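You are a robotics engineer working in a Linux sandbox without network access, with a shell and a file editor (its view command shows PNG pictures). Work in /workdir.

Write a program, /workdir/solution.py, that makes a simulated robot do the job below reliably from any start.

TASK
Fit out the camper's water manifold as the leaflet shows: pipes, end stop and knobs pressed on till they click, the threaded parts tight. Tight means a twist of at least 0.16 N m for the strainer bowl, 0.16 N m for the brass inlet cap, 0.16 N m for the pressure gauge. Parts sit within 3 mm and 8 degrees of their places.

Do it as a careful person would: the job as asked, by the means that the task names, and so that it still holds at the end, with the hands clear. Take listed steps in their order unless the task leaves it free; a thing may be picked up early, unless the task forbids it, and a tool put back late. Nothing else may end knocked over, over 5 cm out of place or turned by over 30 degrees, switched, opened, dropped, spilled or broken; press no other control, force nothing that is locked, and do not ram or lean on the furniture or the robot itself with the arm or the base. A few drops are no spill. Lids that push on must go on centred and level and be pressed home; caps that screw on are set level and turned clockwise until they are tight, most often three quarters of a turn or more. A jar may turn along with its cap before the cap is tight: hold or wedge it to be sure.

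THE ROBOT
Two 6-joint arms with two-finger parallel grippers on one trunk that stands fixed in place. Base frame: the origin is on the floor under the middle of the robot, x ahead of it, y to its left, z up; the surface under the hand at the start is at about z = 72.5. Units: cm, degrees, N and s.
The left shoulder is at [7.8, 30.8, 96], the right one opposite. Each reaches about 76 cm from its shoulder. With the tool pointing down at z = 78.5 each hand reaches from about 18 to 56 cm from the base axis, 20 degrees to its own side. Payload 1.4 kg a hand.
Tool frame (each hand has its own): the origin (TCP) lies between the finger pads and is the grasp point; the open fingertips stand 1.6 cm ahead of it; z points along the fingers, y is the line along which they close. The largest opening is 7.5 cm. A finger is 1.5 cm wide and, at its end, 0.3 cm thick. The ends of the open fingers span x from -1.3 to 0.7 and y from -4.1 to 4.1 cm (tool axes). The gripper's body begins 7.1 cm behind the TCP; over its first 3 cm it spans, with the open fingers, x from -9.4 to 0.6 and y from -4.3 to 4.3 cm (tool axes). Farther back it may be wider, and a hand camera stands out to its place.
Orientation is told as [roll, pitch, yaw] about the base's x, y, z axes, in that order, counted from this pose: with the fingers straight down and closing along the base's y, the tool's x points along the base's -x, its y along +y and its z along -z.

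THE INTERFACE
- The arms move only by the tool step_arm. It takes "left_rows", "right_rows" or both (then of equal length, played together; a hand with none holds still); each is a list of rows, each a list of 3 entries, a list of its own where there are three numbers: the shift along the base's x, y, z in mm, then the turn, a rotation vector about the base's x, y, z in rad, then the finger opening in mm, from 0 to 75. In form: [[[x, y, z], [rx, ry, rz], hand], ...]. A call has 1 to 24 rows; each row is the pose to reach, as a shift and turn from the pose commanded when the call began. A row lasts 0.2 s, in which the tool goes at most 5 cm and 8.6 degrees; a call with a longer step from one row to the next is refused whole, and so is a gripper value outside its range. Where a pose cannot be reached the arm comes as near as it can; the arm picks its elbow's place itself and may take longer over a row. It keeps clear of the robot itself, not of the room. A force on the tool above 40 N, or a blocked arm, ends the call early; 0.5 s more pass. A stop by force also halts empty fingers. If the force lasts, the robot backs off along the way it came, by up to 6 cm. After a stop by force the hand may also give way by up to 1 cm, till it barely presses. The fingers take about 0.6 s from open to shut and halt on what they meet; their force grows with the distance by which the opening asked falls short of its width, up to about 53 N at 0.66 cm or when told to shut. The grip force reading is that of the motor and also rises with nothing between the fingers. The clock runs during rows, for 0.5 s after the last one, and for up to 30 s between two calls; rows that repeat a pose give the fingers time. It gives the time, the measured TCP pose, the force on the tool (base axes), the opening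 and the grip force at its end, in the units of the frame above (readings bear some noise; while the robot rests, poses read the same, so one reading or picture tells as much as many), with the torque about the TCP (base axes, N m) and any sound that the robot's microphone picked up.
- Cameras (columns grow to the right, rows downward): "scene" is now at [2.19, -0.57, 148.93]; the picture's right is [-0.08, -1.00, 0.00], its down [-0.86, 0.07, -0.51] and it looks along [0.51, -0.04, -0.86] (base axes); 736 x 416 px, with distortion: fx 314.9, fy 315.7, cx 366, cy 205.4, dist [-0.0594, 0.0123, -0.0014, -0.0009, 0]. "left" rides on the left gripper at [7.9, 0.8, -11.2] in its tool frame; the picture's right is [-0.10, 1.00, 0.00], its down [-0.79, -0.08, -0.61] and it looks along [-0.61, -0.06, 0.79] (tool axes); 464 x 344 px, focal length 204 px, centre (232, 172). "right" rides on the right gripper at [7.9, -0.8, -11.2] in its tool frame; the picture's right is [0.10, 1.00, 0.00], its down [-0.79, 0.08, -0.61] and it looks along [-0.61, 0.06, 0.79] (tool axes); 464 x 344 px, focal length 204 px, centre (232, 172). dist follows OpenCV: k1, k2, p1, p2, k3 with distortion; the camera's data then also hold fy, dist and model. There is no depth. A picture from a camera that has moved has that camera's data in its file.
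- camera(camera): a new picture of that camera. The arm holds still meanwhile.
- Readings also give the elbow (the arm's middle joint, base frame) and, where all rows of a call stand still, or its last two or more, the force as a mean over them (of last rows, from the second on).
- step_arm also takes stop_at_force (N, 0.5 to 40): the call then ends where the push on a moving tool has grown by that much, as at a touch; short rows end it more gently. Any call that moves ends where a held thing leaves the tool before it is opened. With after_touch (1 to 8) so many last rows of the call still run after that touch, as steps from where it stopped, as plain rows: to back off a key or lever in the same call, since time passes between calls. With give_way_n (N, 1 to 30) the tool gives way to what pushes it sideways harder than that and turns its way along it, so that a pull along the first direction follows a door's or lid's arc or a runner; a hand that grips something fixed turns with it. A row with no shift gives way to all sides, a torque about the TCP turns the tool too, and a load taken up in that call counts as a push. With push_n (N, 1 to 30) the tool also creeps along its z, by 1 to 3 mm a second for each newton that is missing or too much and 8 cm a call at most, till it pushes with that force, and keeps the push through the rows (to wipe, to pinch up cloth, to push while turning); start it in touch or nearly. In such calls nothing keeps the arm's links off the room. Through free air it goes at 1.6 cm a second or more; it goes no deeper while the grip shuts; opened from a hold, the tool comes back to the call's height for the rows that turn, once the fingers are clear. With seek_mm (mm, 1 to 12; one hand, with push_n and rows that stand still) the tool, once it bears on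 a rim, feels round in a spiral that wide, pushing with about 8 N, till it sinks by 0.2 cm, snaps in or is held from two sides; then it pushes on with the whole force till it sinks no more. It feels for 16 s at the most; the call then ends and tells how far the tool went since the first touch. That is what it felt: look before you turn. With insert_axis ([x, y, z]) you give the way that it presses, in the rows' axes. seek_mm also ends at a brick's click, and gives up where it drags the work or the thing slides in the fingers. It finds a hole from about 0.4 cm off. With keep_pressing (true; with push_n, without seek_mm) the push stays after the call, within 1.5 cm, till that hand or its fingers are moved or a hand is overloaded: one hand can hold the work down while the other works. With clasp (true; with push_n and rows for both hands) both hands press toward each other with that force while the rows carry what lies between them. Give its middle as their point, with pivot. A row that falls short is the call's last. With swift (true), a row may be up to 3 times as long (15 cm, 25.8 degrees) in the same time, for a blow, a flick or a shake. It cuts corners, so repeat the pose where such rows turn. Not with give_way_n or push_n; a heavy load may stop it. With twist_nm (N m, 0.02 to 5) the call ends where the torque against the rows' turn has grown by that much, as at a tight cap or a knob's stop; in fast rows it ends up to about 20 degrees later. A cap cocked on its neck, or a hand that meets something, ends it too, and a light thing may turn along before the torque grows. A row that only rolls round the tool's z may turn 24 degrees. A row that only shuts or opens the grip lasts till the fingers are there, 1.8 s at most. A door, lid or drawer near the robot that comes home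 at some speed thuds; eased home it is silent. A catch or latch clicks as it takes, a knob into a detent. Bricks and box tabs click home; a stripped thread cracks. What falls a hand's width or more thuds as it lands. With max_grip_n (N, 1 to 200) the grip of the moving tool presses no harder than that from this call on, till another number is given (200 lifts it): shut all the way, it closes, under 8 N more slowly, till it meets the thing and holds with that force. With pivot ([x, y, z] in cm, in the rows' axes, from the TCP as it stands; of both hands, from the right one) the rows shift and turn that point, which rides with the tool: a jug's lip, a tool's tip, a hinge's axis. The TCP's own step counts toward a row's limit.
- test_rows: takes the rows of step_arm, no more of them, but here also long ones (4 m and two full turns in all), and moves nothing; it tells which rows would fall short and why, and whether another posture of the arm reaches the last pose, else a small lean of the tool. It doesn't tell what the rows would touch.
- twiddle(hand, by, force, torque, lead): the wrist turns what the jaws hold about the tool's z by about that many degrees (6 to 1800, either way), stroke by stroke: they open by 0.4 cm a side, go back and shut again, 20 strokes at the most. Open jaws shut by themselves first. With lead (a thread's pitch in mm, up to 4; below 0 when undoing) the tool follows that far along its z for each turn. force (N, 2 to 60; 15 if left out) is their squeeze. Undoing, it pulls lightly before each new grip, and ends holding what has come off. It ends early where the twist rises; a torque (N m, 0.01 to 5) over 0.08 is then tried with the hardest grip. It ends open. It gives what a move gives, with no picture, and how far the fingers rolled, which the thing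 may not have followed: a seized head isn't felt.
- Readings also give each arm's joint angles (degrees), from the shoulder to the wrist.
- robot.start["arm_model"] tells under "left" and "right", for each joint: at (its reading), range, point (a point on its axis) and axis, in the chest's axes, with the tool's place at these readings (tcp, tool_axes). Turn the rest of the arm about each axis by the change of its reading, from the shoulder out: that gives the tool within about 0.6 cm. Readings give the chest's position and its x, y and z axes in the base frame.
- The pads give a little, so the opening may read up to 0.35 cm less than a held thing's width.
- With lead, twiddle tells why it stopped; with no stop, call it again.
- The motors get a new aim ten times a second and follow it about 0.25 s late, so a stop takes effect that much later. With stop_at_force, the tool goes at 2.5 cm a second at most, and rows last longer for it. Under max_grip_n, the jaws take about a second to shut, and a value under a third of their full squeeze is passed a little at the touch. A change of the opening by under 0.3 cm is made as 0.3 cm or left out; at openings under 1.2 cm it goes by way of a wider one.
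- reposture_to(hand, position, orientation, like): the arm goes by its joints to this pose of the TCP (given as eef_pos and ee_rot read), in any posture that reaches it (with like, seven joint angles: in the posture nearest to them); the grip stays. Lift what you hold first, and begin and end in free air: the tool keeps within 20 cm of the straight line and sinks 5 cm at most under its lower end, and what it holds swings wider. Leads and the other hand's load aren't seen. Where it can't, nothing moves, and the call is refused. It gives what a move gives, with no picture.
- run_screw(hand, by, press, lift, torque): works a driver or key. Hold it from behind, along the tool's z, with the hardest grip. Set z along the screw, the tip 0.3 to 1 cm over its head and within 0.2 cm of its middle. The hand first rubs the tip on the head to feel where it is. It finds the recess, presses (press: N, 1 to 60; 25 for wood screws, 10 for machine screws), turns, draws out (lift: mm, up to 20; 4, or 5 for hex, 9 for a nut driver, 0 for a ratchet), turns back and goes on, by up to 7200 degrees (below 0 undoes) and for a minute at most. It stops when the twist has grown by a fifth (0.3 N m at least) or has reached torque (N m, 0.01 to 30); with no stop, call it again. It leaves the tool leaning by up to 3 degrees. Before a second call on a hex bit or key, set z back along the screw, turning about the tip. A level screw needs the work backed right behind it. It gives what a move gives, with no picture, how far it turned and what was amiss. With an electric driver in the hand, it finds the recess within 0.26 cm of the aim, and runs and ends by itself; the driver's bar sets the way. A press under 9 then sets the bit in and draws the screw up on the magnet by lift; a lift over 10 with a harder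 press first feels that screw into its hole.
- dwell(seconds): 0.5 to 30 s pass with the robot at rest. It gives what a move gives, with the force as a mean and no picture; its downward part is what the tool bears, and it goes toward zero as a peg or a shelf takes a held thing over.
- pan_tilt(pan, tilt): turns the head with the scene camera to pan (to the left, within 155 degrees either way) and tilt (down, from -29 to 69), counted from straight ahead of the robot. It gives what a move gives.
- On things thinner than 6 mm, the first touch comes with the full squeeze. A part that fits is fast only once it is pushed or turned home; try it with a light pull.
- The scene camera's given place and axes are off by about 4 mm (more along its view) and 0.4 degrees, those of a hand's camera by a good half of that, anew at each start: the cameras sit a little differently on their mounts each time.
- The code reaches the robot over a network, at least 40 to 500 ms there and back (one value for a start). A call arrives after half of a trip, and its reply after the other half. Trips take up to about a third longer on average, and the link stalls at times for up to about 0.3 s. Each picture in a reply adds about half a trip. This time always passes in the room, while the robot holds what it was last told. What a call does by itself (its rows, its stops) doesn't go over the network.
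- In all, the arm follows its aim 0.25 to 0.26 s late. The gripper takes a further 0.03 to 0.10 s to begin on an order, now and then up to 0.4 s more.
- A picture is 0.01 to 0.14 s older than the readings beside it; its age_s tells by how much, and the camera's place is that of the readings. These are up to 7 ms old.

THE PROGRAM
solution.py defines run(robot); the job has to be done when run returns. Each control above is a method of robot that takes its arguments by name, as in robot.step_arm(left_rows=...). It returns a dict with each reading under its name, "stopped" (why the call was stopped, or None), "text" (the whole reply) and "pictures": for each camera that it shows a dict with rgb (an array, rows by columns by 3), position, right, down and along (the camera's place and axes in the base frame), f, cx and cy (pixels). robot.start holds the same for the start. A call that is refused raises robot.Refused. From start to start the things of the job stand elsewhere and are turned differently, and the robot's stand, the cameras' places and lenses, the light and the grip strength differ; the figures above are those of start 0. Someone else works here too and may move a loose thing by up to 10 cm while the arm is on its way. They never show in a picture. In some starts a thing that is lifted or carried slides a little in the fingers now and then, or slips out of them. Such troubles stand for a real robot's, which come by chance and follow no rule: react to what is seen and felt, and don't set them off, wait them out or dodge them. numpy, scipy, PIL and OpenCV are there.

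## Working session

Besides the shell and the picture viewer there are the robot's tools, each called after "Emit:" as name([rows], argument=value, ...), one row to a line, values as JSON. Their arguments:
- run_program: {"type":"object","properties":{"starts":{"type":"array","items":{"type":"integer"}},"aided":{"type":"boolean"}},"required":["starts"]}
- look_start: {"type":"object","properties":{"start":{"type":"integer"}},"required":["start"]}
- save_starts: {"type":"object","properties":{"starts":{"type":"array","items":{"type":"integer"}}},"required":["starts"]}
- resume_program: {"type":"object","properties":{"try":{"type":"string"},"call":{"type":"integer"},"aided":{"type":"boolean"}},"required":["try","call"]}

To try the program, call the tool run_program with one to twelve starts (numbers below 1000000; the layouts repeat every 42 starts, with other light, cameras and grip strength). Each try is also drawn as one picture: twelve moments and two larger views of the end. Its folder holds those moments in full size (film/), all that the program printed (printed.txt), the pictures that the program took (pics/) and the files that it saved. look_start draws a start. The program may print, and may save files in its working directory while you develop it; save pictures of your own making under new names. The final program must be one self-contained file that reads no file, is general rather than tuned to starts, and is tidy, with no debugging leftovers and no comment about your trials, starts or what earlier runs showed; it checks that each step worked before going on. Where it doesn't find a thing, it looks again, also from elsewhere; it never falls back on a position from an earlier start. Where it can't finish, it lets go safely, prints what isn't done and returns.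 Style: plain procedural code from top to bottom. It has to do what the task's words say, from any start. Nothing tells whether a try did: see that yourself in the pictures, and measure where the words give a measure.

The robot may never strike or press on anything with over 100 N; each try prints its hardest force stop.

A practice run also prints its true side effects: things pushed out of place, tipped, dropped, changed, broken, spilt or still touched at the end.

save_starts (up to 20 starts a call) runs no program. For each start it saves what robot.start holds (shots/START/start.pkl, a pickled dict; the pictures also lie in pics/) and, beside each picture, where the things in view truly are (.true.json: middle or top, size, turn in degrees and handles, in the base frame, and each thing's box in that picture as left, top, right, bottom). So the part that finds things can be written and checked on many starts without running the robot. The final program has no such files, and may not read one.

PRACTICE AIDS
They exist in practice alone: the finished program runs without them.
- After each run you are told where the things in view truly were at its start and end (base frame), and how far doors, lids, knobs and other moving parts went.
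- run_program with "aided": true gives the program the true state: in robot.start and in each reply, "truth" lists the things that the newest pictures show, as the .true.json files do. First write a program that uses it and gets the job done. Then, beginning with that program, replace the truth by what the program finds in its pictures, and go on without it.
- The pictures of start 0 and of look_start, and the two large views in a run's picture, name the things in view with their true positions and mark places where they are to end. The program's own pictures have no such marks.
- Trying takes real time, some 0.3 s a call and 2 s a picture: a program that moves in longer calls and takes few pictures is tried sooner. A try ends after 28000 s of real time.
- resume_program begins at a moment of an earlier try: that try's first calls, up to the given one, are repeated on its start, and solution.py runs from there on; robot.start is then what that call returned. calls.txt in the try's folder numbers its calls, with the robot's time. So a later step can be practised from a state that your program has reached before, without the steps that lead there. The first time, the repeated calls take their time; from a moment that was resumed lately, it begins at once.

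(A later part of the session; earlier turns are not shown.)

```bash
cd /workdir && ls && wc -l src/*.py && cat bx.sh o.sh && cat src/a_head.py
```

```text
G.json
G3.pkl
V.pkl
V2.pkl
ba0.py
ba1.py
ba2.py
ba3.py
bx.sh
cal1.py
crop.py
ed.py
feas.py
fing.py
fing2.py
geo.py
kin.py
lab.py
mont.py
o.sh
pics
runs
shots
solution.py
src
src_old
start0
t1.py
t10.py
t11.py
t12.py
t13.py
t2.py
t3.py
t4.py
t5.py
t6.py
t7.py
t8.py
t9.py
tab.py
tmp
trk.py
x1.py
x2.py
x3.py
x3a.py
x3b.py
x3c.py
x4.py
x5.py
x6.py
x_base.py
  230 src/a_head.py
  102 src/b_kin.py
  297 src/c_vis.py
  230 src/d_find.py
   22 src/dev.py
  126 src/e_move.py
  137 src/f_plan.py
  361 src/g_skill.py
   82 src/h_run.py
 1587 total
cat src/a_head.py src/dev.py $(ls src/[b-z]_*.py) $1 > solution.py
f=$(ls -d runs/$1*)/out.txt
sed -e 's/  */ /g' -e 's/\[ /[/g' $f
"""Fits out the camper water manifold in the order of its leaflet.

The head camera finds the panel and the loose parts. The panel's outline in the hand pictures tells where
the hands truly are, and each part's outline tells where it lies or how it sits between the fingers.
A part that no single grip takes to its seat is set down on the table and gripped anew.
Lengths are in cm, angles in radians.
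"""
from collections import namedtuple

import cv2
import numpy as np
from scipy import ndimage
from scipy.spatial import ConvexHull
from scipy.spatial.transform import Rotation

DEG = np.pi / 180
UP = np.array([0.0, 0.0, 1.0])
LEVEL = 1 - UP
TABLE = 72.5
SIDE = {"left": 1, "right": -1}
PITCH = 0.2  # of the threads
TWIST = 0.27  # N m with which they are tightened
REGRIP = 6  # what setting a part down costs in the choice of grips

BLUE, RED, WHITE, BRASS = (55, 95, 185), (195, 52, 46), (180, 176, 170), (155, 115, 35)
GREY, DARK, WOOD, GLASS = (105, 105, 106), (45, 45, 45), (135, 112, 86), (112, 126, 133)
PAPER, STEEL, SHINE = (200, 193, 185), (90, 82, 74), (155, 155, 155)
BORE_SHADE = 0.4

# shape: a stack of drums (from, to, radius, bore, colour), counted from the foot, the end that goes on first
# tilts: the degrees from upright at which the part can rest; grip: how far from its foot it is held
# rim, sunk, home: the foot's height where it meets its seat, where it has surely entered, and at the end
Kind = namedtuple("Kind", "shape tilts grip rim sunk home joint")
PIPE = (0, 90), 5.0, 5.42, 4.6, 3.6, "click"
KNOB = (0, 71, 90, 180), 1.7, 5.7, 5.2, 4.8, "click"
KINDS = {
    "blue pipe": Kind([(0, 6.5, 0.76, 0.55, (43, 55, 92))], *PIPE),
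    "red pipe": Kind([(0, 6.5, 0.76, 0.55, (125, 34, 24))], *PIPE),
    "end stop": Kind([(0, 2.5, 0.76, 0, GREY), (2.5, 3.78, 1.12, 0, GREY)], (82, 0, 180), 3.15, *PIPE[2:]),
    "blue knob": Kind([(0, 1.13, 1.03, 0, (38, 48, 78)), (1.13, 2.15, 1.42, 0, BLUE)], *KNOB),
    "red knob": Kind([(0, 1.13, 1.03, 0, (92, 34, 26)), (1.13, 2.15, 1.42, 0, RED)], *KNOB),
    "screen": Kind([(0, 3.53, 1.28, 0.92, (75, 72, 70))], (0, 90), 2.5, 5.6, 4.8, 4.2, "loose"),
    "bowl": Kind([(0, 1.09, 2.43, 0, (30, 26, 22)), (1.09, 4.3, 2.3, 0, GLASS)],
                 (0, 92, 180), 3.0, 5.05, 4.89, 4.2, "thread"),
    "cap": Kind([(0, 1.42, 1.62, 0, (115, 80, 22)), (1.42, 1.47, 1.62, 0, (195, 155, 64))],
                (0, 90, 180), 0.85, 5.3, 5.0, 4.2, "thread"),
    "gauge": Kind([(0, 1.5, 0.6, 0, BRASS), (1.5, 3.42, 2.08, 0, STEEL), (3.42, 3.5, 2.0, 0, (230, 230, 230))],
                  (0, 46, 90, 180), 2.5, 5.8, 5.5, 4.8, "thread"),
}

# The leaflet's steps: each part with its seat's x and y from the middle of the panel.
STEPS = [
    [("end stop", 4.0, -13.5), ("blue pipe", 4.0, 5.5), ("blue pipe", 4.0, 0.8),
     ("red pipe", 4.0, -3.9), ("red pipe", 4.0, -8.6)],
    [("red knob", -3.8, -8.6), ("red knob", -3.8, -3.9), ("blue knob", -3.8, 0.8), ("blue knob", -3.8, 5.5)],
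    [("screen", 3.6, 11.8)],
    [("bowl", 3.6, 11.8)],
    [("gauge", -3.8, -14.0), ("cap", -4.2, 11.8)],
]
PLATE, BOARD, STAND = np.array([[7.65, 16.5, 1.3], [8.5, 5.5, 2.0], [16.5, 45, 86]])
LEAFLET = np.array([[x, y, z] for x, z in ((0, 0), (15, 26.5), (18, 0)) for y in (-21.2, 21.2)])

# The arm, and the hand in its tool axes; the finger is the one on the +y side, shut.
JOINT_AXES = np.eye(3)[[2, 1, 1, 1, 0, 2]]
LINKS = np.array([[2, 0, 0], [0, 0, 26.4], [24.5, 0, 6], [0, 0, -7.4], [0, 0, 0], [-4.4, 0, -16.63]])
JOINT_LOW = DEG * np.array([-140, -80, -68, -170, -85, -115])
JOINT_HIGH = DEG * np.array([140, 112, 80, -6, 85, 115])
STICTION = DEG * np.array([0.3, 0.6, -0.65, 0.65, 0.35, 0.3])
STIFFNESS = np.array([80, 80, 80, 10, 10, 10])
TOOL_DOWN = np.diag([-1.0, 1.0, -1.0])
FINGER = np.array([[0.7, 0, 1.6], [0.7, 0.25, 1.6], [-0.2, 0, 1.6], [0.7, 0.6, -0.7], [0.7, 0, -0.7],
                   [-2.45, 0, -0.7], [0.7, 2.75, -6], [0.7, 0, -6], [-4.5, 0, -2.8], [-7.5, 0, -6]])
PADS = np.array([[0, 0, 0.8], [0.12, 0, 1.0], [0.25, 0, 1.2], [0.35, 0, 1.35]])

# The table top as a map with two cells to the cm.
MAP = np.stack(np.meshgrid(np.arange(18, 90, 0.5), np.arange(-75, 75, 0.5), TABLE, indexing="ij"), -1)[:, :, 0]


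class Setback(Exception):
    """A step did not work out."""


# ---------------------------------------------------------------- geometry

def norm(v):
    return np.linalg.norm(v, axis=-1)


def unit(v):
    return v / np.maximum(norm(v), 1e-9)[..., None]


def turn(vector):
    """The matrix of a rotation vector, or of each of many."""
    vector = np.array(vector, float)
    return Rotation.from_rotvec(vector.reshape(-1, 3)).as_matrix().reshape(vector.shape + (3,))


def turn_vector(matrix):
    return Rotation.from_matrix(matrix).as_rotvec()


def angle_between(a, b):
    return np.arccos(np.clip(unit(a) @ unit(b), -1, 1))


def swing(a, b):
    """The shortest turn that takes direction a to direction b."""
    return turn(unit(np.cross(a, b)) * angle_between(a, b))


def drum(start, end, radius, colour, bore=0, edges="tbs"):
    """A cylinder as one row; edges names those to track: top, bottom, sides, inner rim."""
    return [*start, *end, radius, bore, *colour, *[e in edges for e in "tbsi"]]


def post(x, y, low, high, radius, colour, bore=0, edges="tbs"):
    return drum([x, y, low], [x, y, high], radius, colour, bore, edges)


def block(corners, colour):
    """A convex body as its planes and its colour."""
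    return np.unique(ConvexHull(corners).equations.round(6), axis=0), colour


def box_corners(origin, axes, size):
    """The corners of a box that stands on its origin; size is half its length, half its width, its height."""
    return origin + (np.array([[x, y, z] for x in (-1, 1) for y in (-1, 1) for z in (0, 1)]) * size) @ axes.T


def drum_distances(points, drums):
    """The distance of each point from each drum, below zero inside."""
    axes, middles = unit(drums[:, 3:6] - drums[:, :3]), (drums[:, :3] + drums[:, 3:6]) / 2
    along = np.abs(points @ axes.T - (middles * axes).sum(1))
    squares = (points ** 2).sum(1)[:, None] - 2 * points @ middles.T + (middles ** 2).sum(1)
    across = np.sqrt(np.maximum(squares - along ** 2, 0)) - drums[:, 6]
    along -= norm(middles - drums[:, :3])
    return np.where((across > 0) & (along > 0), np.sqrt(across ** 2 + along ** 2), np.maximum(across, along))


# ---------------------------------------------------------------- the things on the table

def part_drums(kind, foot, axis):
    """A part's drums. Upright steel mirrors the table; tipped over, it looks bright."""
    return np.array([drum(foot + low * axis, foot + high * axis, radius,
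                          SHINE if colour == STEEL and axis[2] < 0.4 else colour, bore,
                          "t" if high - low < 0.1 else "tbsi" if bore else "tbs")
                     for low, high, radius, bore, colour in KINDS[kind].shape], float)


def length_of(kind):
    return KINDS[kind].shape[-1][1]


def radius_of(kind):
    return max(row[2] for row in KINDS[kind].shape)


def middle_of(part):
    return part["foot"] + part["axis"] * length_of(part["kind"]) / 2


def extent(kind, cosine):
    """How far a part reaches from its foot in a direction with this cosine to its axis."""
    sine = np.sqrt(np.maximum(1 - cosine ** 2, 0))
    return np.max([end * cosine + row[2] * sine for row in KINDS[kind].shape for end in row[:2]], axis=0)


def resting_foot(kind, spot, axis):
    """The foot of a part that rests, with its middle over the spot, on a level top through that spot."""
    return spot - LEVEL * axis * length_of(kind) / 2 + UP * extent(kind, -axis[2])


def resting_axes(tilts, step):
    return [turn(UP * yaw * DEG) @ [np.sin(tilt * DEG), 0, np.cos(tilt * DEG)]
            for tilt in tilts for yaw in range(0, 360 if tilt % 180 else 1, step)]


def seat_place(job, seat, height):
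    return job["origin"] + job["axes"] @ [seat[1], seat[2], height]


def panel_drums(origin, axes):
    rows = []
    for y, colour in zip((5.5, 0.8, -3.9, -8.6, -13.5), (BLUE, BLUE, RED, RED, GREY)):
        rows += [post(4, y, 5.02, 5.42, 1.29, colour, 0.8), post(4, y, 1.3, 5.02, 1.31, WHITE, 0.8, "s"),
                 drum([-3.8, y, 2.5], [4, y, 2.5], 0.91, WHITE, 0, "s")]
        if colour != GREY:
            rows += [post(-3.8, y, 4.48, 4.82, 1.24, colour), post(-3.8, y, 2.4, 4.48, 1.28, WHITE, 0, "s"),
                     post(-3.8, y, 4.82, 5.71, 0.38, BRASS), post(-3.8, y, 1.3, 2.4, 0.9, WHITE, 0, "")]
    rows += [post(-3.8, -14, 4.81, 5.83, 1.18, BRASS, 0.72), post(-3.8, -14, 1.3, 4.81, 1.17, WHITE, 0, ""),
             post(-4.2, 11.8, 4.4, 5.28, 1.22, BRASS), post(-4.2, 11.8, 1.3, 4.4, 1.45, BRASS, 0, ""),
             post(3.6, 11.8, 1.3, 4.2, 2.6, WHITE), post(3.6, 11.8, 4.2, 5.04, 1.96, WHITE, 1.7, "t"),
             post(3.6, 11.8, 4.2, 5.55, 0.9, WHITE, 0, ""),
             drum([-3.8, 7.5, 2.82], [-3.8, -0.8, 2.82], 1.31, WHITE, 0, "s"),
             drum([-3.8, -2.3, 2.82], [-3.8, -15.3, 2.82], 1.31, WHITE, 0, "s"),
             drum([-4.2, 11.8, 2.5], [3.6, 11.8, 2.5], 0.9, WHITE, 0, ""),
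             drum([-3.8, 7, 2.5], [3.6, 11.8, 2.5], 0.9, WHITE, 0, "")]
    drums = np.array(rows, float)
    drums[:, :6] = (drums[:, :6].reshape(-1, 3) @ axes.T + origin).reshape(-1, 6)
    return drums


def surroundings(job, without=None):
    """The drums and the blocks of all known things at rest."""
    drums = [part_drums(part["kind"], part["foot"], part["axis"])
             for part in job["parts"] if part is not without and part["state"] != "held"]
    blocks = [block(box_corners(job["origin"], job["axes"], PLATE), DARK)]
    if "board" in job:
        blocks.append(block(box_corners(*job["board"], BOARD), WOOD))
    if "leaflet" in job:
        blocks.append(block(job["leaflet"], PAPER))
    return np.vstack([panel_drums(job["origin"], job["axes"])] + drums), blocks


def with_panel_moved(job, motion):
    """A copy of the job in which the panel and the parts on it are shifted and turned."""
    origin, spin = job["origin"] + motion[:3], turn(motion[3:])
    parts = [dict(part, foot=origin + spin @ (part["foot"] - job["origin"]), axis=spin @ part["axis"])
             if part["state"] == "seated" else part for part in job["parts"]]
    return dict(job, origin=origin, axes=spin @ job["axes"], parts=parts)


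def move_panel(job, motion):
    moved = with_panel_moved(job, motion)
    job["origin"], job["axes"] = moved["origin"], moved["axes"]
    for part, other in zip(job["parts"], moved["parts"]):
        part.update(other)
```

```bash
cd /workdir && cat src/b_kin.py src/c_vis.py
```

```text
# ---------------------------------------------------------------- the arms' kinematics and their errors

def shoulder(hand):
    return np.array([6.0, 30.0 * SIDE[hand], 96.0])


def bearing(hand, point):
    return np.arctan2(point[1] - shoulder(hand)[1], point[0] - shoulder(hand)[0])


def tool_axes(yaw, tilt):
    """The tool leaning forward by tilt in the direction yaw."""
    return turn(np.multiply.outer(yaw, UP)) @ turn([0, -tilt, 0]) @ TOOL_DOWN


def links(hand, q):
    """The places of the links' ends from the shoulder to the TCP, and the tool's axes."""
    turns, axes, points = turn(q[..., None] * JOINT_AXES), np.eye(3), [shoulder(hand)]
    for k, link in enumerate(LINKS):
        axes = axes @ turns[..., k, :, :]
        points.append(points[-1] + axes @ link)
    return np.array(points[1:]), axes @ TOOL_DOWN


def forward(hand, q):
    points, axes = links(hand, q)
    return points[-1], axes


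def inverse(hand, tcp, axes):
    """The joint angles for tool poses; beyond the arm's reach they are those of the stretched arm."""
    x, y, z = np.moveaxis(tcp - axes @ TOOL_DOWN @ LINKS[5] - shoulder(hand), -1, 0)
    yaw = np.arctan2(y, x)
    m = np.moveaxis(turn(np.multiply.outer(-yaw, UP)) @ axes @ TOOL_DOWN, (-2, -1), (0, 1))
    pitch = np.arctan2(m[0, 2], m[2, 2])
    offset, upper, fore, wrist = norm(LINKS[:4])
    out, up = np.hypot(x, y) - offset + wrist * np.sin(pitch), z + wrist * np.cos(pitch)
    bend = np.arccos(np.clip((out ** 2 + up ** 2 - upper ** 2 - fore ** 2) / (2 * upper * fore), -1, 1))
    lean = np.arctan2(out, up) - np.arctan2(fore * np.sin(bend), upper + fore * np.cos(bend))
    elbow = bend - np.arctan2(LINKS[2, 0], LINKS[2, 2])
    return np.stack([yaw, lean, elbow, pitch - lean - elbow, np.arcsin(np.clip(-m[1, 2], -1, 1)),
                     np.arctan2(m[1, 0], m[1, 1])], -1)


def read_pose(reply, hand):
    angles = Rotation.from_euler("xyz", reply[hand + "_ee_rot"], degrees=True)
    return np.array(reply[hand + "_eef_pos"]), angles.as_matrix() @ TOOL_DOWN


def new_arm(start, hand):
    """An arm's state. Its errors are: joint offsets (6), sag (3), shift of the base (3), turn of the camera (3)."""
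    tcp, axes = read_pose(start, hand)
    picture = start["pictures"][hand]
    lens = axes.T @ (picture["position"] - tcp)
    lens_axes = axes.T @ np.array([picture["right"], picture["down"], picture["along"]]).T
    spread = np.r_[DEG * np.array([1.2, 2, 2.5, 3, 3, 4]), [0.15 * DEG] * 3, 0.9, 0.9, 0.4, [0.25 * DEG] * 3]
    return {"hand": hand, "aim": inverse(hand, tcp, axes), "aim known": False, "opening": 7.5, "held": None,
            "parked": False, "known": False, "lens": lens, "given lens": lens, "lens axes": turn(turn_vector(lens_axes)),
            "errors": np.r_[np.zeros(6), DEG * np.array([0.33, 0.28, 0.5]), np.zeros(6)],
            "doubt": np.diag(spread ** 2), "play": np.zeros(15)}


def joint_errors(hand, q, errors):
    """By how much the true joint angles exceed the motors' readings q: their offsets and the sag under load."""
    points = links(hand, q)[0]
    out = np.moveaxis(points[..., 0] * np.cos(q[..., 0]) + points[..., 1] * np.sin(q[..., 0]), 0, -1)
    weights = np.triu([[0, 0.103, 0.054, 0.108, 0, 0.02]] * 3)
    torques = out @ weights.T - out[..., :3] * weights.sum(1) + 0.13
    return errors[:6] + (errors[6:9] * torques) @ np.eye(3, 6, 1)


def true_pose(arm, q, errors=None):
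    """Where the tool truly is when the motors read q."""
    errors = arm["errors"] + arm["play"] if errors is None else errors
    tcp, axes = forward(arm["hand"], q + joint_errors(arm["hand"], q, errors))
    return tcp + errors[9:12], axes @ turn(errors[12:])


def joints_for(arm, tcp, axes):
    """The motor readings at which the tool truly has this pose, or comes as near as it can."""
    errors = arm["errors"] + arm["play"]
    q = real = inverse(arm["hand"], tcp - errors[9:12], axes @ turn(-errors[12:]))
    for _ in range(2):
        q = real - joint_errors(arm["hand"], q, errors)
    return np.clip(q, JOINT_LOW, JOINT_HIGH)


def joints_now(job, arm):
    return inverse(arm["hand"], *read_pose(job["reply"], arm["hand"]))


def pose_now(job, arm):
    return true_pose(arm, joints_now(job, arm))


def leaning(hand, q, point, force):
    """The joint angles to ask for so that the soft joints, held at q, push down at this point of the tool."""
    tcp, axes = forward(hand, q + 1e-4 * np.eye(7, 6))
    heights = (tcp + axes @ point)[:, 2]
    return q - force * 100 * (heights[:6] - heights[6]) / STIFFNESS


# ---------------------------------------------------------------- fitting outlines to pictures

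OPPONENT = np.array([[0.3, 0.4, 0.3], [0.7, -0.7, 0], [0.4, 0.4, -0.8]])


def new_view(picture):
    """A picture without distortion, with its camera's data."""
    image, f = picture["rgb"].astype(np.float32), picture["f"]
    if "dist" in picture:
        ideal = np.array([[f, 0, picture["cx"]], [0, f, picture["cy"]], [0, 0, 1]])
        real = ideal + np.diag([0, picture["fy"] - f, 0])
        maps = cv2.initUndistortRectifyMap(real, np.array(picture["dist"]), None, ideal, image.shape[1::-1], cv2.CV_32F)
        image = cv2.remap(image, *maps, cv2.INTER_CUBIC)
    axes = np.array([picture["right"], picture["down"], picture["along"]]).T
    return {"image": image, "f": f, "centre": np.array([picture["cx"], picture["cy"]]) - 0.5, "blocks": [],
            "at": np.array(picture["position"], float), "axes": turn(turn_vector(axes)),
            "free": np.ones(image.shape[:2], np.float32), "load": np.zeros((0, 15))}


def project(view, points):
    seen = (points - view["at"]) @ view["axes"]
    return seen[..., :2] / np.maximum(seen[..., 2:], 0.1) * view["f"] + view["centre"]


def rays(view, pixels):
    flat = (pixels - view["centre"]) / view["f"]
    return unit(np.concatenate([flat, np.ones_like(flat[..., :1])], -1) @ view["axes"].T)


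def on_level(view, pixels, height):
    """Where the rays through these pixels meet a level plane."""
    ways = rays(view, np.asarray(pixels, float))
    return view["at"] + ways * (height - view["at"][2]) / np.minimum(ways[..., 2:], -1e-3)


def sample(image, pixels):
    """The image's values at a two-dimensional array of pixels; zero outside."""
    return cv2.remap(image, pixels.astype(np.float32), None, cv2.INTER_LINEAR, borderValue=0)


def cast(view, pixels, drums, blocks):
    """The depth and colour that the drums and blocks would show at these pixels."""
    ways = rays(view, pixels)
    axes = drums[:, 3:6] - drums[:, :3]
    offset = view["at"] - drums[:, :3]
    start, rate = (offset * unit(axes)).sum(1), ways @ unit(axes).T + 1e-9
    a, b, c = 1.000001 - rate ** 2, ways @ offset.T - rate * start, (offset ** 2).sum(1) - start ** 2
    outer, inner = [np.sqrt(np.maximum(b * b - a * (c - drums[:, k] ** 2), 0)) for k in (6, 7)]
    ends = -start / rate, (norm(axes) - start) / rate
    enter = np.maximum((-b - outer) / a, np.minimum(*ends))
    in_bore = np.abs(enter * a + b) < inner
    enter = np.where(in_bore, (inner - b) / a, enter)
    enter[(enter >= np.minimum((outer - b) / a, np.maximum(*ends))) | (enter < 0)] = 1e4
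    ray, nearest = np.arange(len(ways)), enter.argmin(1)
    depth = enter[ray, nearest]
    colour = drums[nearest, 8:11] * np.where(in_bore[ray, nearest], BORE_SHADE, 1)[:, None]
    colour[depth == 1e4] = WOOD
    for planes, paint in blocks:
        rate = ways @ planes[:, :3].T + 1e-9
        meet = -(planes[:, :3] @ view["at"] + planes[:, 3]) / rate
        enter = np.where(rate < 0, meet, 0).max(1)
        hit = (enter < np.where(rate > 0, meet, 1e4).min(1)) & (enter < depth)
        depth[hit], colour[hit] = enter[hit], paint
    return depth, colour


def outline(view, drums, spacing):
    """Points on the drums' edges, as rows of place, tangent and the shift that rounds a corner off."""
    rows = [np.zeros((0, 9))]
    for row in drums:
        start, end, radius = row[:3], row[3:6], row[6]
        axis, to_lens = unit(end - start), view["at"] - (start + end) / 2
        density = view["f"] / max(norm(to_lens), 12) / spacing
        across = to_lens - (to_lens @ axis) * axis
        front, side = unit(across), np.cross(axis, unit(across))
        angles = np.linspace(0, 2 * np.pi, max(int(6.3 * radius * density), 10), endpoint=False)[:, None]
        out, tangent = np.cos(angles) * front + np.sin(angles) * side, np.cos(angles) * side - np.sin(angles) * front
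        for wanted, middle, rim, corner in ((row[11], end, radius, out + axis), (row[12], start, radius, out - axis),
                                            (row[14], end, row[7], axis - out)):
            if wanted:
                normal = unit(np.cross(tangent, middle + rim * out - view["at"]))
                jut = (normal * corner).sum(1, keepdims=True)
                rows.append(np.c_[middle + rim * out, tangent, -0.09 * normal * (jut - np.clip(jut, -1, 1))])
        lean = radius / max(norm(across), 1e-6)
        count = int(norm(end - start) * density * (front @ unit(to_lens)) + 0.5)
        if row[13] and lean < 1 and count:
            spine = start + (np.arange(count)[:, None] + 0.5) / count * (end - start)
            for sign in (-1, 1):
                flank = radius * (lean * front + sign * np.sqrt(1 - lean ** 2) * side)
                rows.append(np.c_[spine + flank, np.tile(np.r_[axis, 0, 0, 0], (count, 1))])
    return np.vstack(rows)


def plate_outline(origin, axes):
    rows = []
    for along, count in ((0, 20), (1, 46)):
        way, out = np.eye(3)[along], np.eye(3)[1 - along]
        for t in np.linspace(-0.93, 0.93, count):
            rows += [np.r_[origin + axes @ (PLATE * (t * way + sign * out + max(top, 0.3) * UP)), axes @ way,
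                           -0.05 * axes @ (sign * out + (2 * top - 1) * UP)] for sign in (-1, 1) for top in (0, 1)]
    return np.array(rows)


def image_normals(view, points, tangents):
    return unit(project(view, points + 0.01 * tangents) - project(view, points))[:, ::-1] * [1, -1]


def visible_edges(view, rows, drums, blocks):
    """Those outline points that show: place, normal in the picture, and the change of colour to expect."""
    pixels, normals = project(view, rows[:, :3]), image_normals(view, rows[:, :3], rows[:, 3:6])
    keep = sample(view["free"], pixels[:, None] + normals[:, None] * [[-1.5], [0], [1.5]]).min(1) > 0.99
    keep &= (rows[:, :3] - view["at"]) @ view["axes"][:, 2] > 3
    rows, pixels, normals = rows[keep], pixels[keep], normals[keep]
    before, after = [cast(view, pixels + s * normals, drums, blocks + view["blocks"]) for s in (-0.15, 0.15)]
    change = (after[1] - before[1]) @ OPPONENT.T
    keep = np.minimum(before[0], after[0]) > norm(rows[:, :3] - view["at"]) - 0.65
    keep &= norm(change) > 20
    return (rows[:, :3] + rows[:, 6:])[keep], normals[keep], (unit(change) * np.clip(70 / (norm(change) + 1), 1, 2.5)[:, None])[keep]


def find_edges(view, points, normals, changes, reach):
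    """For each point the pixel of the best matching edge along its normal, and a weight."""
    if not len(points):
        return np.zeros((0, 2)), np.zeros(0)
    pixels, steps = project(view, points), np.arange(-reach - 1.5, reach + 1.6, 0.5)
    line = sample(view["image"], pixels[:, None] + normals[:, None] * steps[:, None]) @ OPPONENT.T
    slope, steps = (line[:, 4:] + line[:, 3:-1] - line[:, 1:-3] - line[:, :-4]) / 2, steps[2:-2]
    agree = np.einsum("nkc,nc->nk", slope, changes)
    score = np.maximum(agree, 0) ** 2 / (norm(slope) * norm(changes)[:, None] + 1e-3)
    best = (score * np.exp(-0.5 * (steps / (reach + 0.5)) ** 2))[:, 1:-1].argmax(1) + 1
    each = np.arange(len(best))
    a, b, c = agree[each, best - 1], agree[each, best], agree[each, best + 1]
    shift = steps[best] + 0.5 * np.clip((c - a) / np.maximum(2 * (2 * b - a - c), 1e-3), -1, 1)
    return pixels + normals * shift[:, None], np.clip((score[each, best] - 4) / 20, 0, 1) * (np.abs(shift) < reach)


def pixel_rates(view, points, normals, pivot):
    """How far each point moves along its normal for a shift (3) and a turn about the pivot (3)."""
    seen = (points - view["at"]) @ view["axes"]
    rate = np.c_[normals, -(normals * seen[:, :2]).sum(1) / seen[:, 2]] * view["f"] / seen[:, 2:] @ view["axes"].T
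    return np.c_[rate, np.cross(points - pivot, rate)]


def fit_motion(view, edges_at, pivot, freedom, reaches, start=None):
    """The shift and turn about the pivot that brings an outline onto the picture's edges.

    The columns of freedom are the motions allowed, each one standard deviation long; edges_at(motion) gives
    the visible edges. Returns the multiples of those columns, their information, and the share and number
    of the points that match.
    """
    amounts = np.zeros(freedom.shape[1]) if start is None else start
    for reach in reaches:
        points, normals, changes = edges_at(freedom @ amounts)
        targets, strength = find_edges(view, points, normals, changes, reach)
        rates = pixel_rates(view, points, normals, pivot + (freedom @ amounts)[:3]) @ freedom
        misses = ((targets - project(view, points)) * normals).sum(1)
        for scale in (reach, reach / 2, reach / 3, reach / 3):
            weights = strength / (1 + (misses / scale) ** 2) ** 2
            information = rates.T @ (rates * weights[:, None])
            step = np.linalg.solve(information + np.eye(len(amounts)), rates.T @ (weights * misses) - amounts)
            amounts, misses = amounts + step, misses - rates @ step
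    matched = np.sum((strength > 0.15) & (np.abs(misses) < 0.9))
    return amounts, information, matched / max(len(points), 1), matched


def panel_edges(job, view):
    drums, blocks = surroundings(job)
    rows = np.vstack([outline(view, panel_drums(job["origin"], job["axes"]), 3),
                      plate_outline(job["origin"], job["axes"])])
    return visible_edges(view, rows, np.vstack([drums, view["load"]]), blocks)


def fit_panel(job, view, freedom, reaches, start=None):
    return fit_motion(view, lambda motion: panel_edges(with_panel_moved(job, motion), view),
                      job["origin"], freedom, reaches, start)


def fit_part(job, view, part, foot, axis, freedom, reaches):
    """Refines a part's pose from this guess. Returns foot, axis, and the share of its outline that matches.

    The part's seeming size says little about its distance, so an extra shift along the view is fitted and dropped.
    """
    others, blocks = surroundings(job, part)
    pivot = foot + axis * KINDS[part["kind"]].grip

    def pose_at(motion):
        return pivot + motion[:3] + turn(motion[3:]) @ (foot - pivot), turn(motion[3:]) @ axis

    def edges_at(motion):
        drums = part_drums(part["kind"], *pose_at(motion))
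        return visible_edges(view, outline(view, drums, 1), np.vstack([drums, others]), blocks)

    along = np.r_[0.012 * (pivot - view["at"]), 0, 0, 0]
    amounts, _, share, count = fit_motion(view, edges_at, pivot, np.c_[freedom, along], reaches)
    return *pose_at(freedom @ amounts[:-1]), share * min(count / 25, 1)


def hand_view(job, arm, picture):
    """A hand's picture with the tool's true pose, and with the hand's own body and load as things in the way."""
    view, width = new_view(picture), job["reply"][arm["hand"] + "_width"]
    read_axes = view["axes"] @ arm["lens axes"].T
    view["joints"] = inverse(arm["hand"], view["at"] - read_axes @ arm["given lens"], read_axes)
    view["tool"] = tcp, axes = true_pose(arm, view["joints"])
    view["at"], view["axes"] = tcp + axes @ arm["lens"], axes @ arm["lens axes"]
    pieces = [tcp + ((piece + [0, width / 2, 0]) * [1, sign, 1]) @ axes.T
              for sign in (-1, 1) for piece in (FINGER[:6], FINGER[3:])]
    pieces.append(box_corners(tcp + axes @ [-4.3, 0, -10], axes, [5, 7, 4.3]))
    view["blocks"] = [block(points, DARK) for points in pieces]
    covered = np.zeros(view["free"].shape, np.uint8)
    for points in pieces:
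        cv2.fillConvexPoly(covered, cv2.convexHull(np.round(project(view, points)).astype(np.int32)), 1)
    view["free"] -= cv2.morphologyEx(covered, cv2.MORPH_GRADIENT, np.ones((3, 3)))
    if arm["held"]:
        foot, axis = arm["held"]["in hand"]
        view["load"] = part_drums(arm["held"]["kind"], tcp + axes @ foot, axes @ axis)
    return view


def panel_motions(job, arm, q):
    """How the panel seems to move in the hand's picture for a change of each of the arm's errors."""
    tcp, axes = true_pose(arm, q)
    columns = []
    for change in 1e-4 * np.eye(15):
        other, other_axes = true_pose(arm, q, arm["errors"] + change)
        spin = axes @ other_axes.T
        columns.append(1e4 * np.r_[tcp + spin @ (job["origin"] - other) - job["origin"], turn_vector(spin)])
    return np.array(columns).T


def ring_marks(view, origin, axes, blur):
    """For the panel's blue and red rings: where the picture has their colour, and their places."""
    drums = panel_drums(origin, axes)
    red, green, blue = np.moveaxis(view["image"] / (view["image"].sum(2, keepdims=True) + 30), 2, 0)
    return [(np.sqrt(cv2.GaussianBlur(mask.astype(np.float32), None, blur)),
             drums[(drums[:, 8:11] == colour).all(1), 3:6])
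            for colour, mask in ((BLUE, blue - red > 0.15), (RED, red - 1.6 * green > 0.12))]


def rough_panel_motion(job, view):
    """The turn of the camera that lays the panel's coloured rings onto those in the picture, as a panel's motion."""
    marks, angles = ring_marks(view, job["origin"], job["axes"], 4), DEG * np.arange(-12, 12.1, 0.6)
    nods = turn([view["axes"] @ [a, b, 0] for a in angles for b in angles])
    spins = np.vstack([nods @ turn(view["axes"][:, 2] * roll) for roll in DEG * np.arange(-14, 15, 2)])
    score = sum(sample(image, project(view, view["at"] + (rings - view["at"]) @ spins.transpose(0, 2, 1))).sum(1)
                for image, rings in marks)
    best = spins[score.argmax()]
    return np.r_[(best - np.eye(3)) @ (job["origin"] - view["at"]), turn_vector(best)]


def locate_hand(job, arm, picture, roughly=False):
    """Learns the arm's errors and the panel's drift from where the panel shows in the hand's picture."""
    arm["play"] = np.zeros(15)
    play = np.diag(np.r_[DEG * np.array([0.14, 0.07, 0.07, 0.12, 0.14, 0.12]), 0, 0, 0, 0.04, 0.04, 0.02, 0, 0, 0])
    causes = np.c_[np.linalg.cholesky(arm["doubt"]), play]
    drift = job["drift"] * np.diag([1, 1, 0, 0, 0, 0.06])
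    view = hand_view(job, arm, picture)
    freedom = np.c_[panel_motions(job, arm, view["joints"]) @ causes, drift]
    start = np.linalg.lstsq(freedom, rough_panel_motion(job, view), rcond=None)[0] if roughly else None
    amounts, information, share, count = fit_panel(job, view, freedom, (6, 4, 3) if roughly else (5, 3, 2), start)
    trace('locate', arm['hand'], share, count, 'drift', (drift @ amounts[30:])[[0, 1, 5]] * [10, 10, 57]) if (share < .6 and count > 10) or norm(drift @ amounts[30:]) > .15 else 0  # dev
    if share < 0.45 + 0.15 * roughly or count < 60:
        return False
    arm["errors"] = arm["errors"] + causes[:, :15] @ amounts[:15]
    arm["play"] = play @ amounts[15:30]
    move_panel(job, drift @ amounts[30:])
    if not roughly:
        spread = np.linalg.inv(0.3 * information + np.eye(len(amounts)))[:15, :15]
        arm["doubt"] = causes[:, :15] @ spread @ causes[:, :15].T + 0.01 * play @ play.T
        job["drift"] = 0.01
    return True


def locate_lens(arm, picture, width):
    """Finds where the camera sits on the hand from the outline of the fingers."""
    view = new_view(picture)
    view["at"], view["axes"] = arm["lens"], arm["lens axes"]
    points, tangents, outward = [], [], []
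    for sign in (-1, 1):
        for start, end, out in (([0.7, 0.3, 1], [0.7, 0.52, -0.3], 1), ([0.7, 0.76, -1.2], [0.7, 1.92, -4], 1),
                                ([-0.65, 0, 1.15], [-2.55, 0, -0.8], -1)):
            line = (np.linspace(start, end, 15) + [0, width / 2, 0]) * [1, sign, 1]
            points += list(line)
            tangents += [unit(line[1] - line[0])] * 15
            outward += [[0, sign * out, 0]] * 15
    points, tangents = np.array(points), np.array(tangents)
    normals = image_normals(view, points, tangents)
    normals *= np.sign(((project(view, points + outward) - project(view, points)) * normals).sum(1))[:, None]
    brighter = np.tile(unit(OPPONENT @ np.subtract(WHITE, DARK)), (len(points), 1))
    freedom = 0.6 * np.eye(6, 3)
    amounts, _, share, _ = fit_motion(view, lambda motion: (points + motion[:3], normals, brighter),
                                      np.zeros(3), freedom, (12, 8, 4, 2))
    trace('lens', share, freedom @ amounts)  # dev
    if share > 0.6:
        arm["lens"] = arm["lens"] - (freedom @ amounts)[:3]
    return share > 0.6
```

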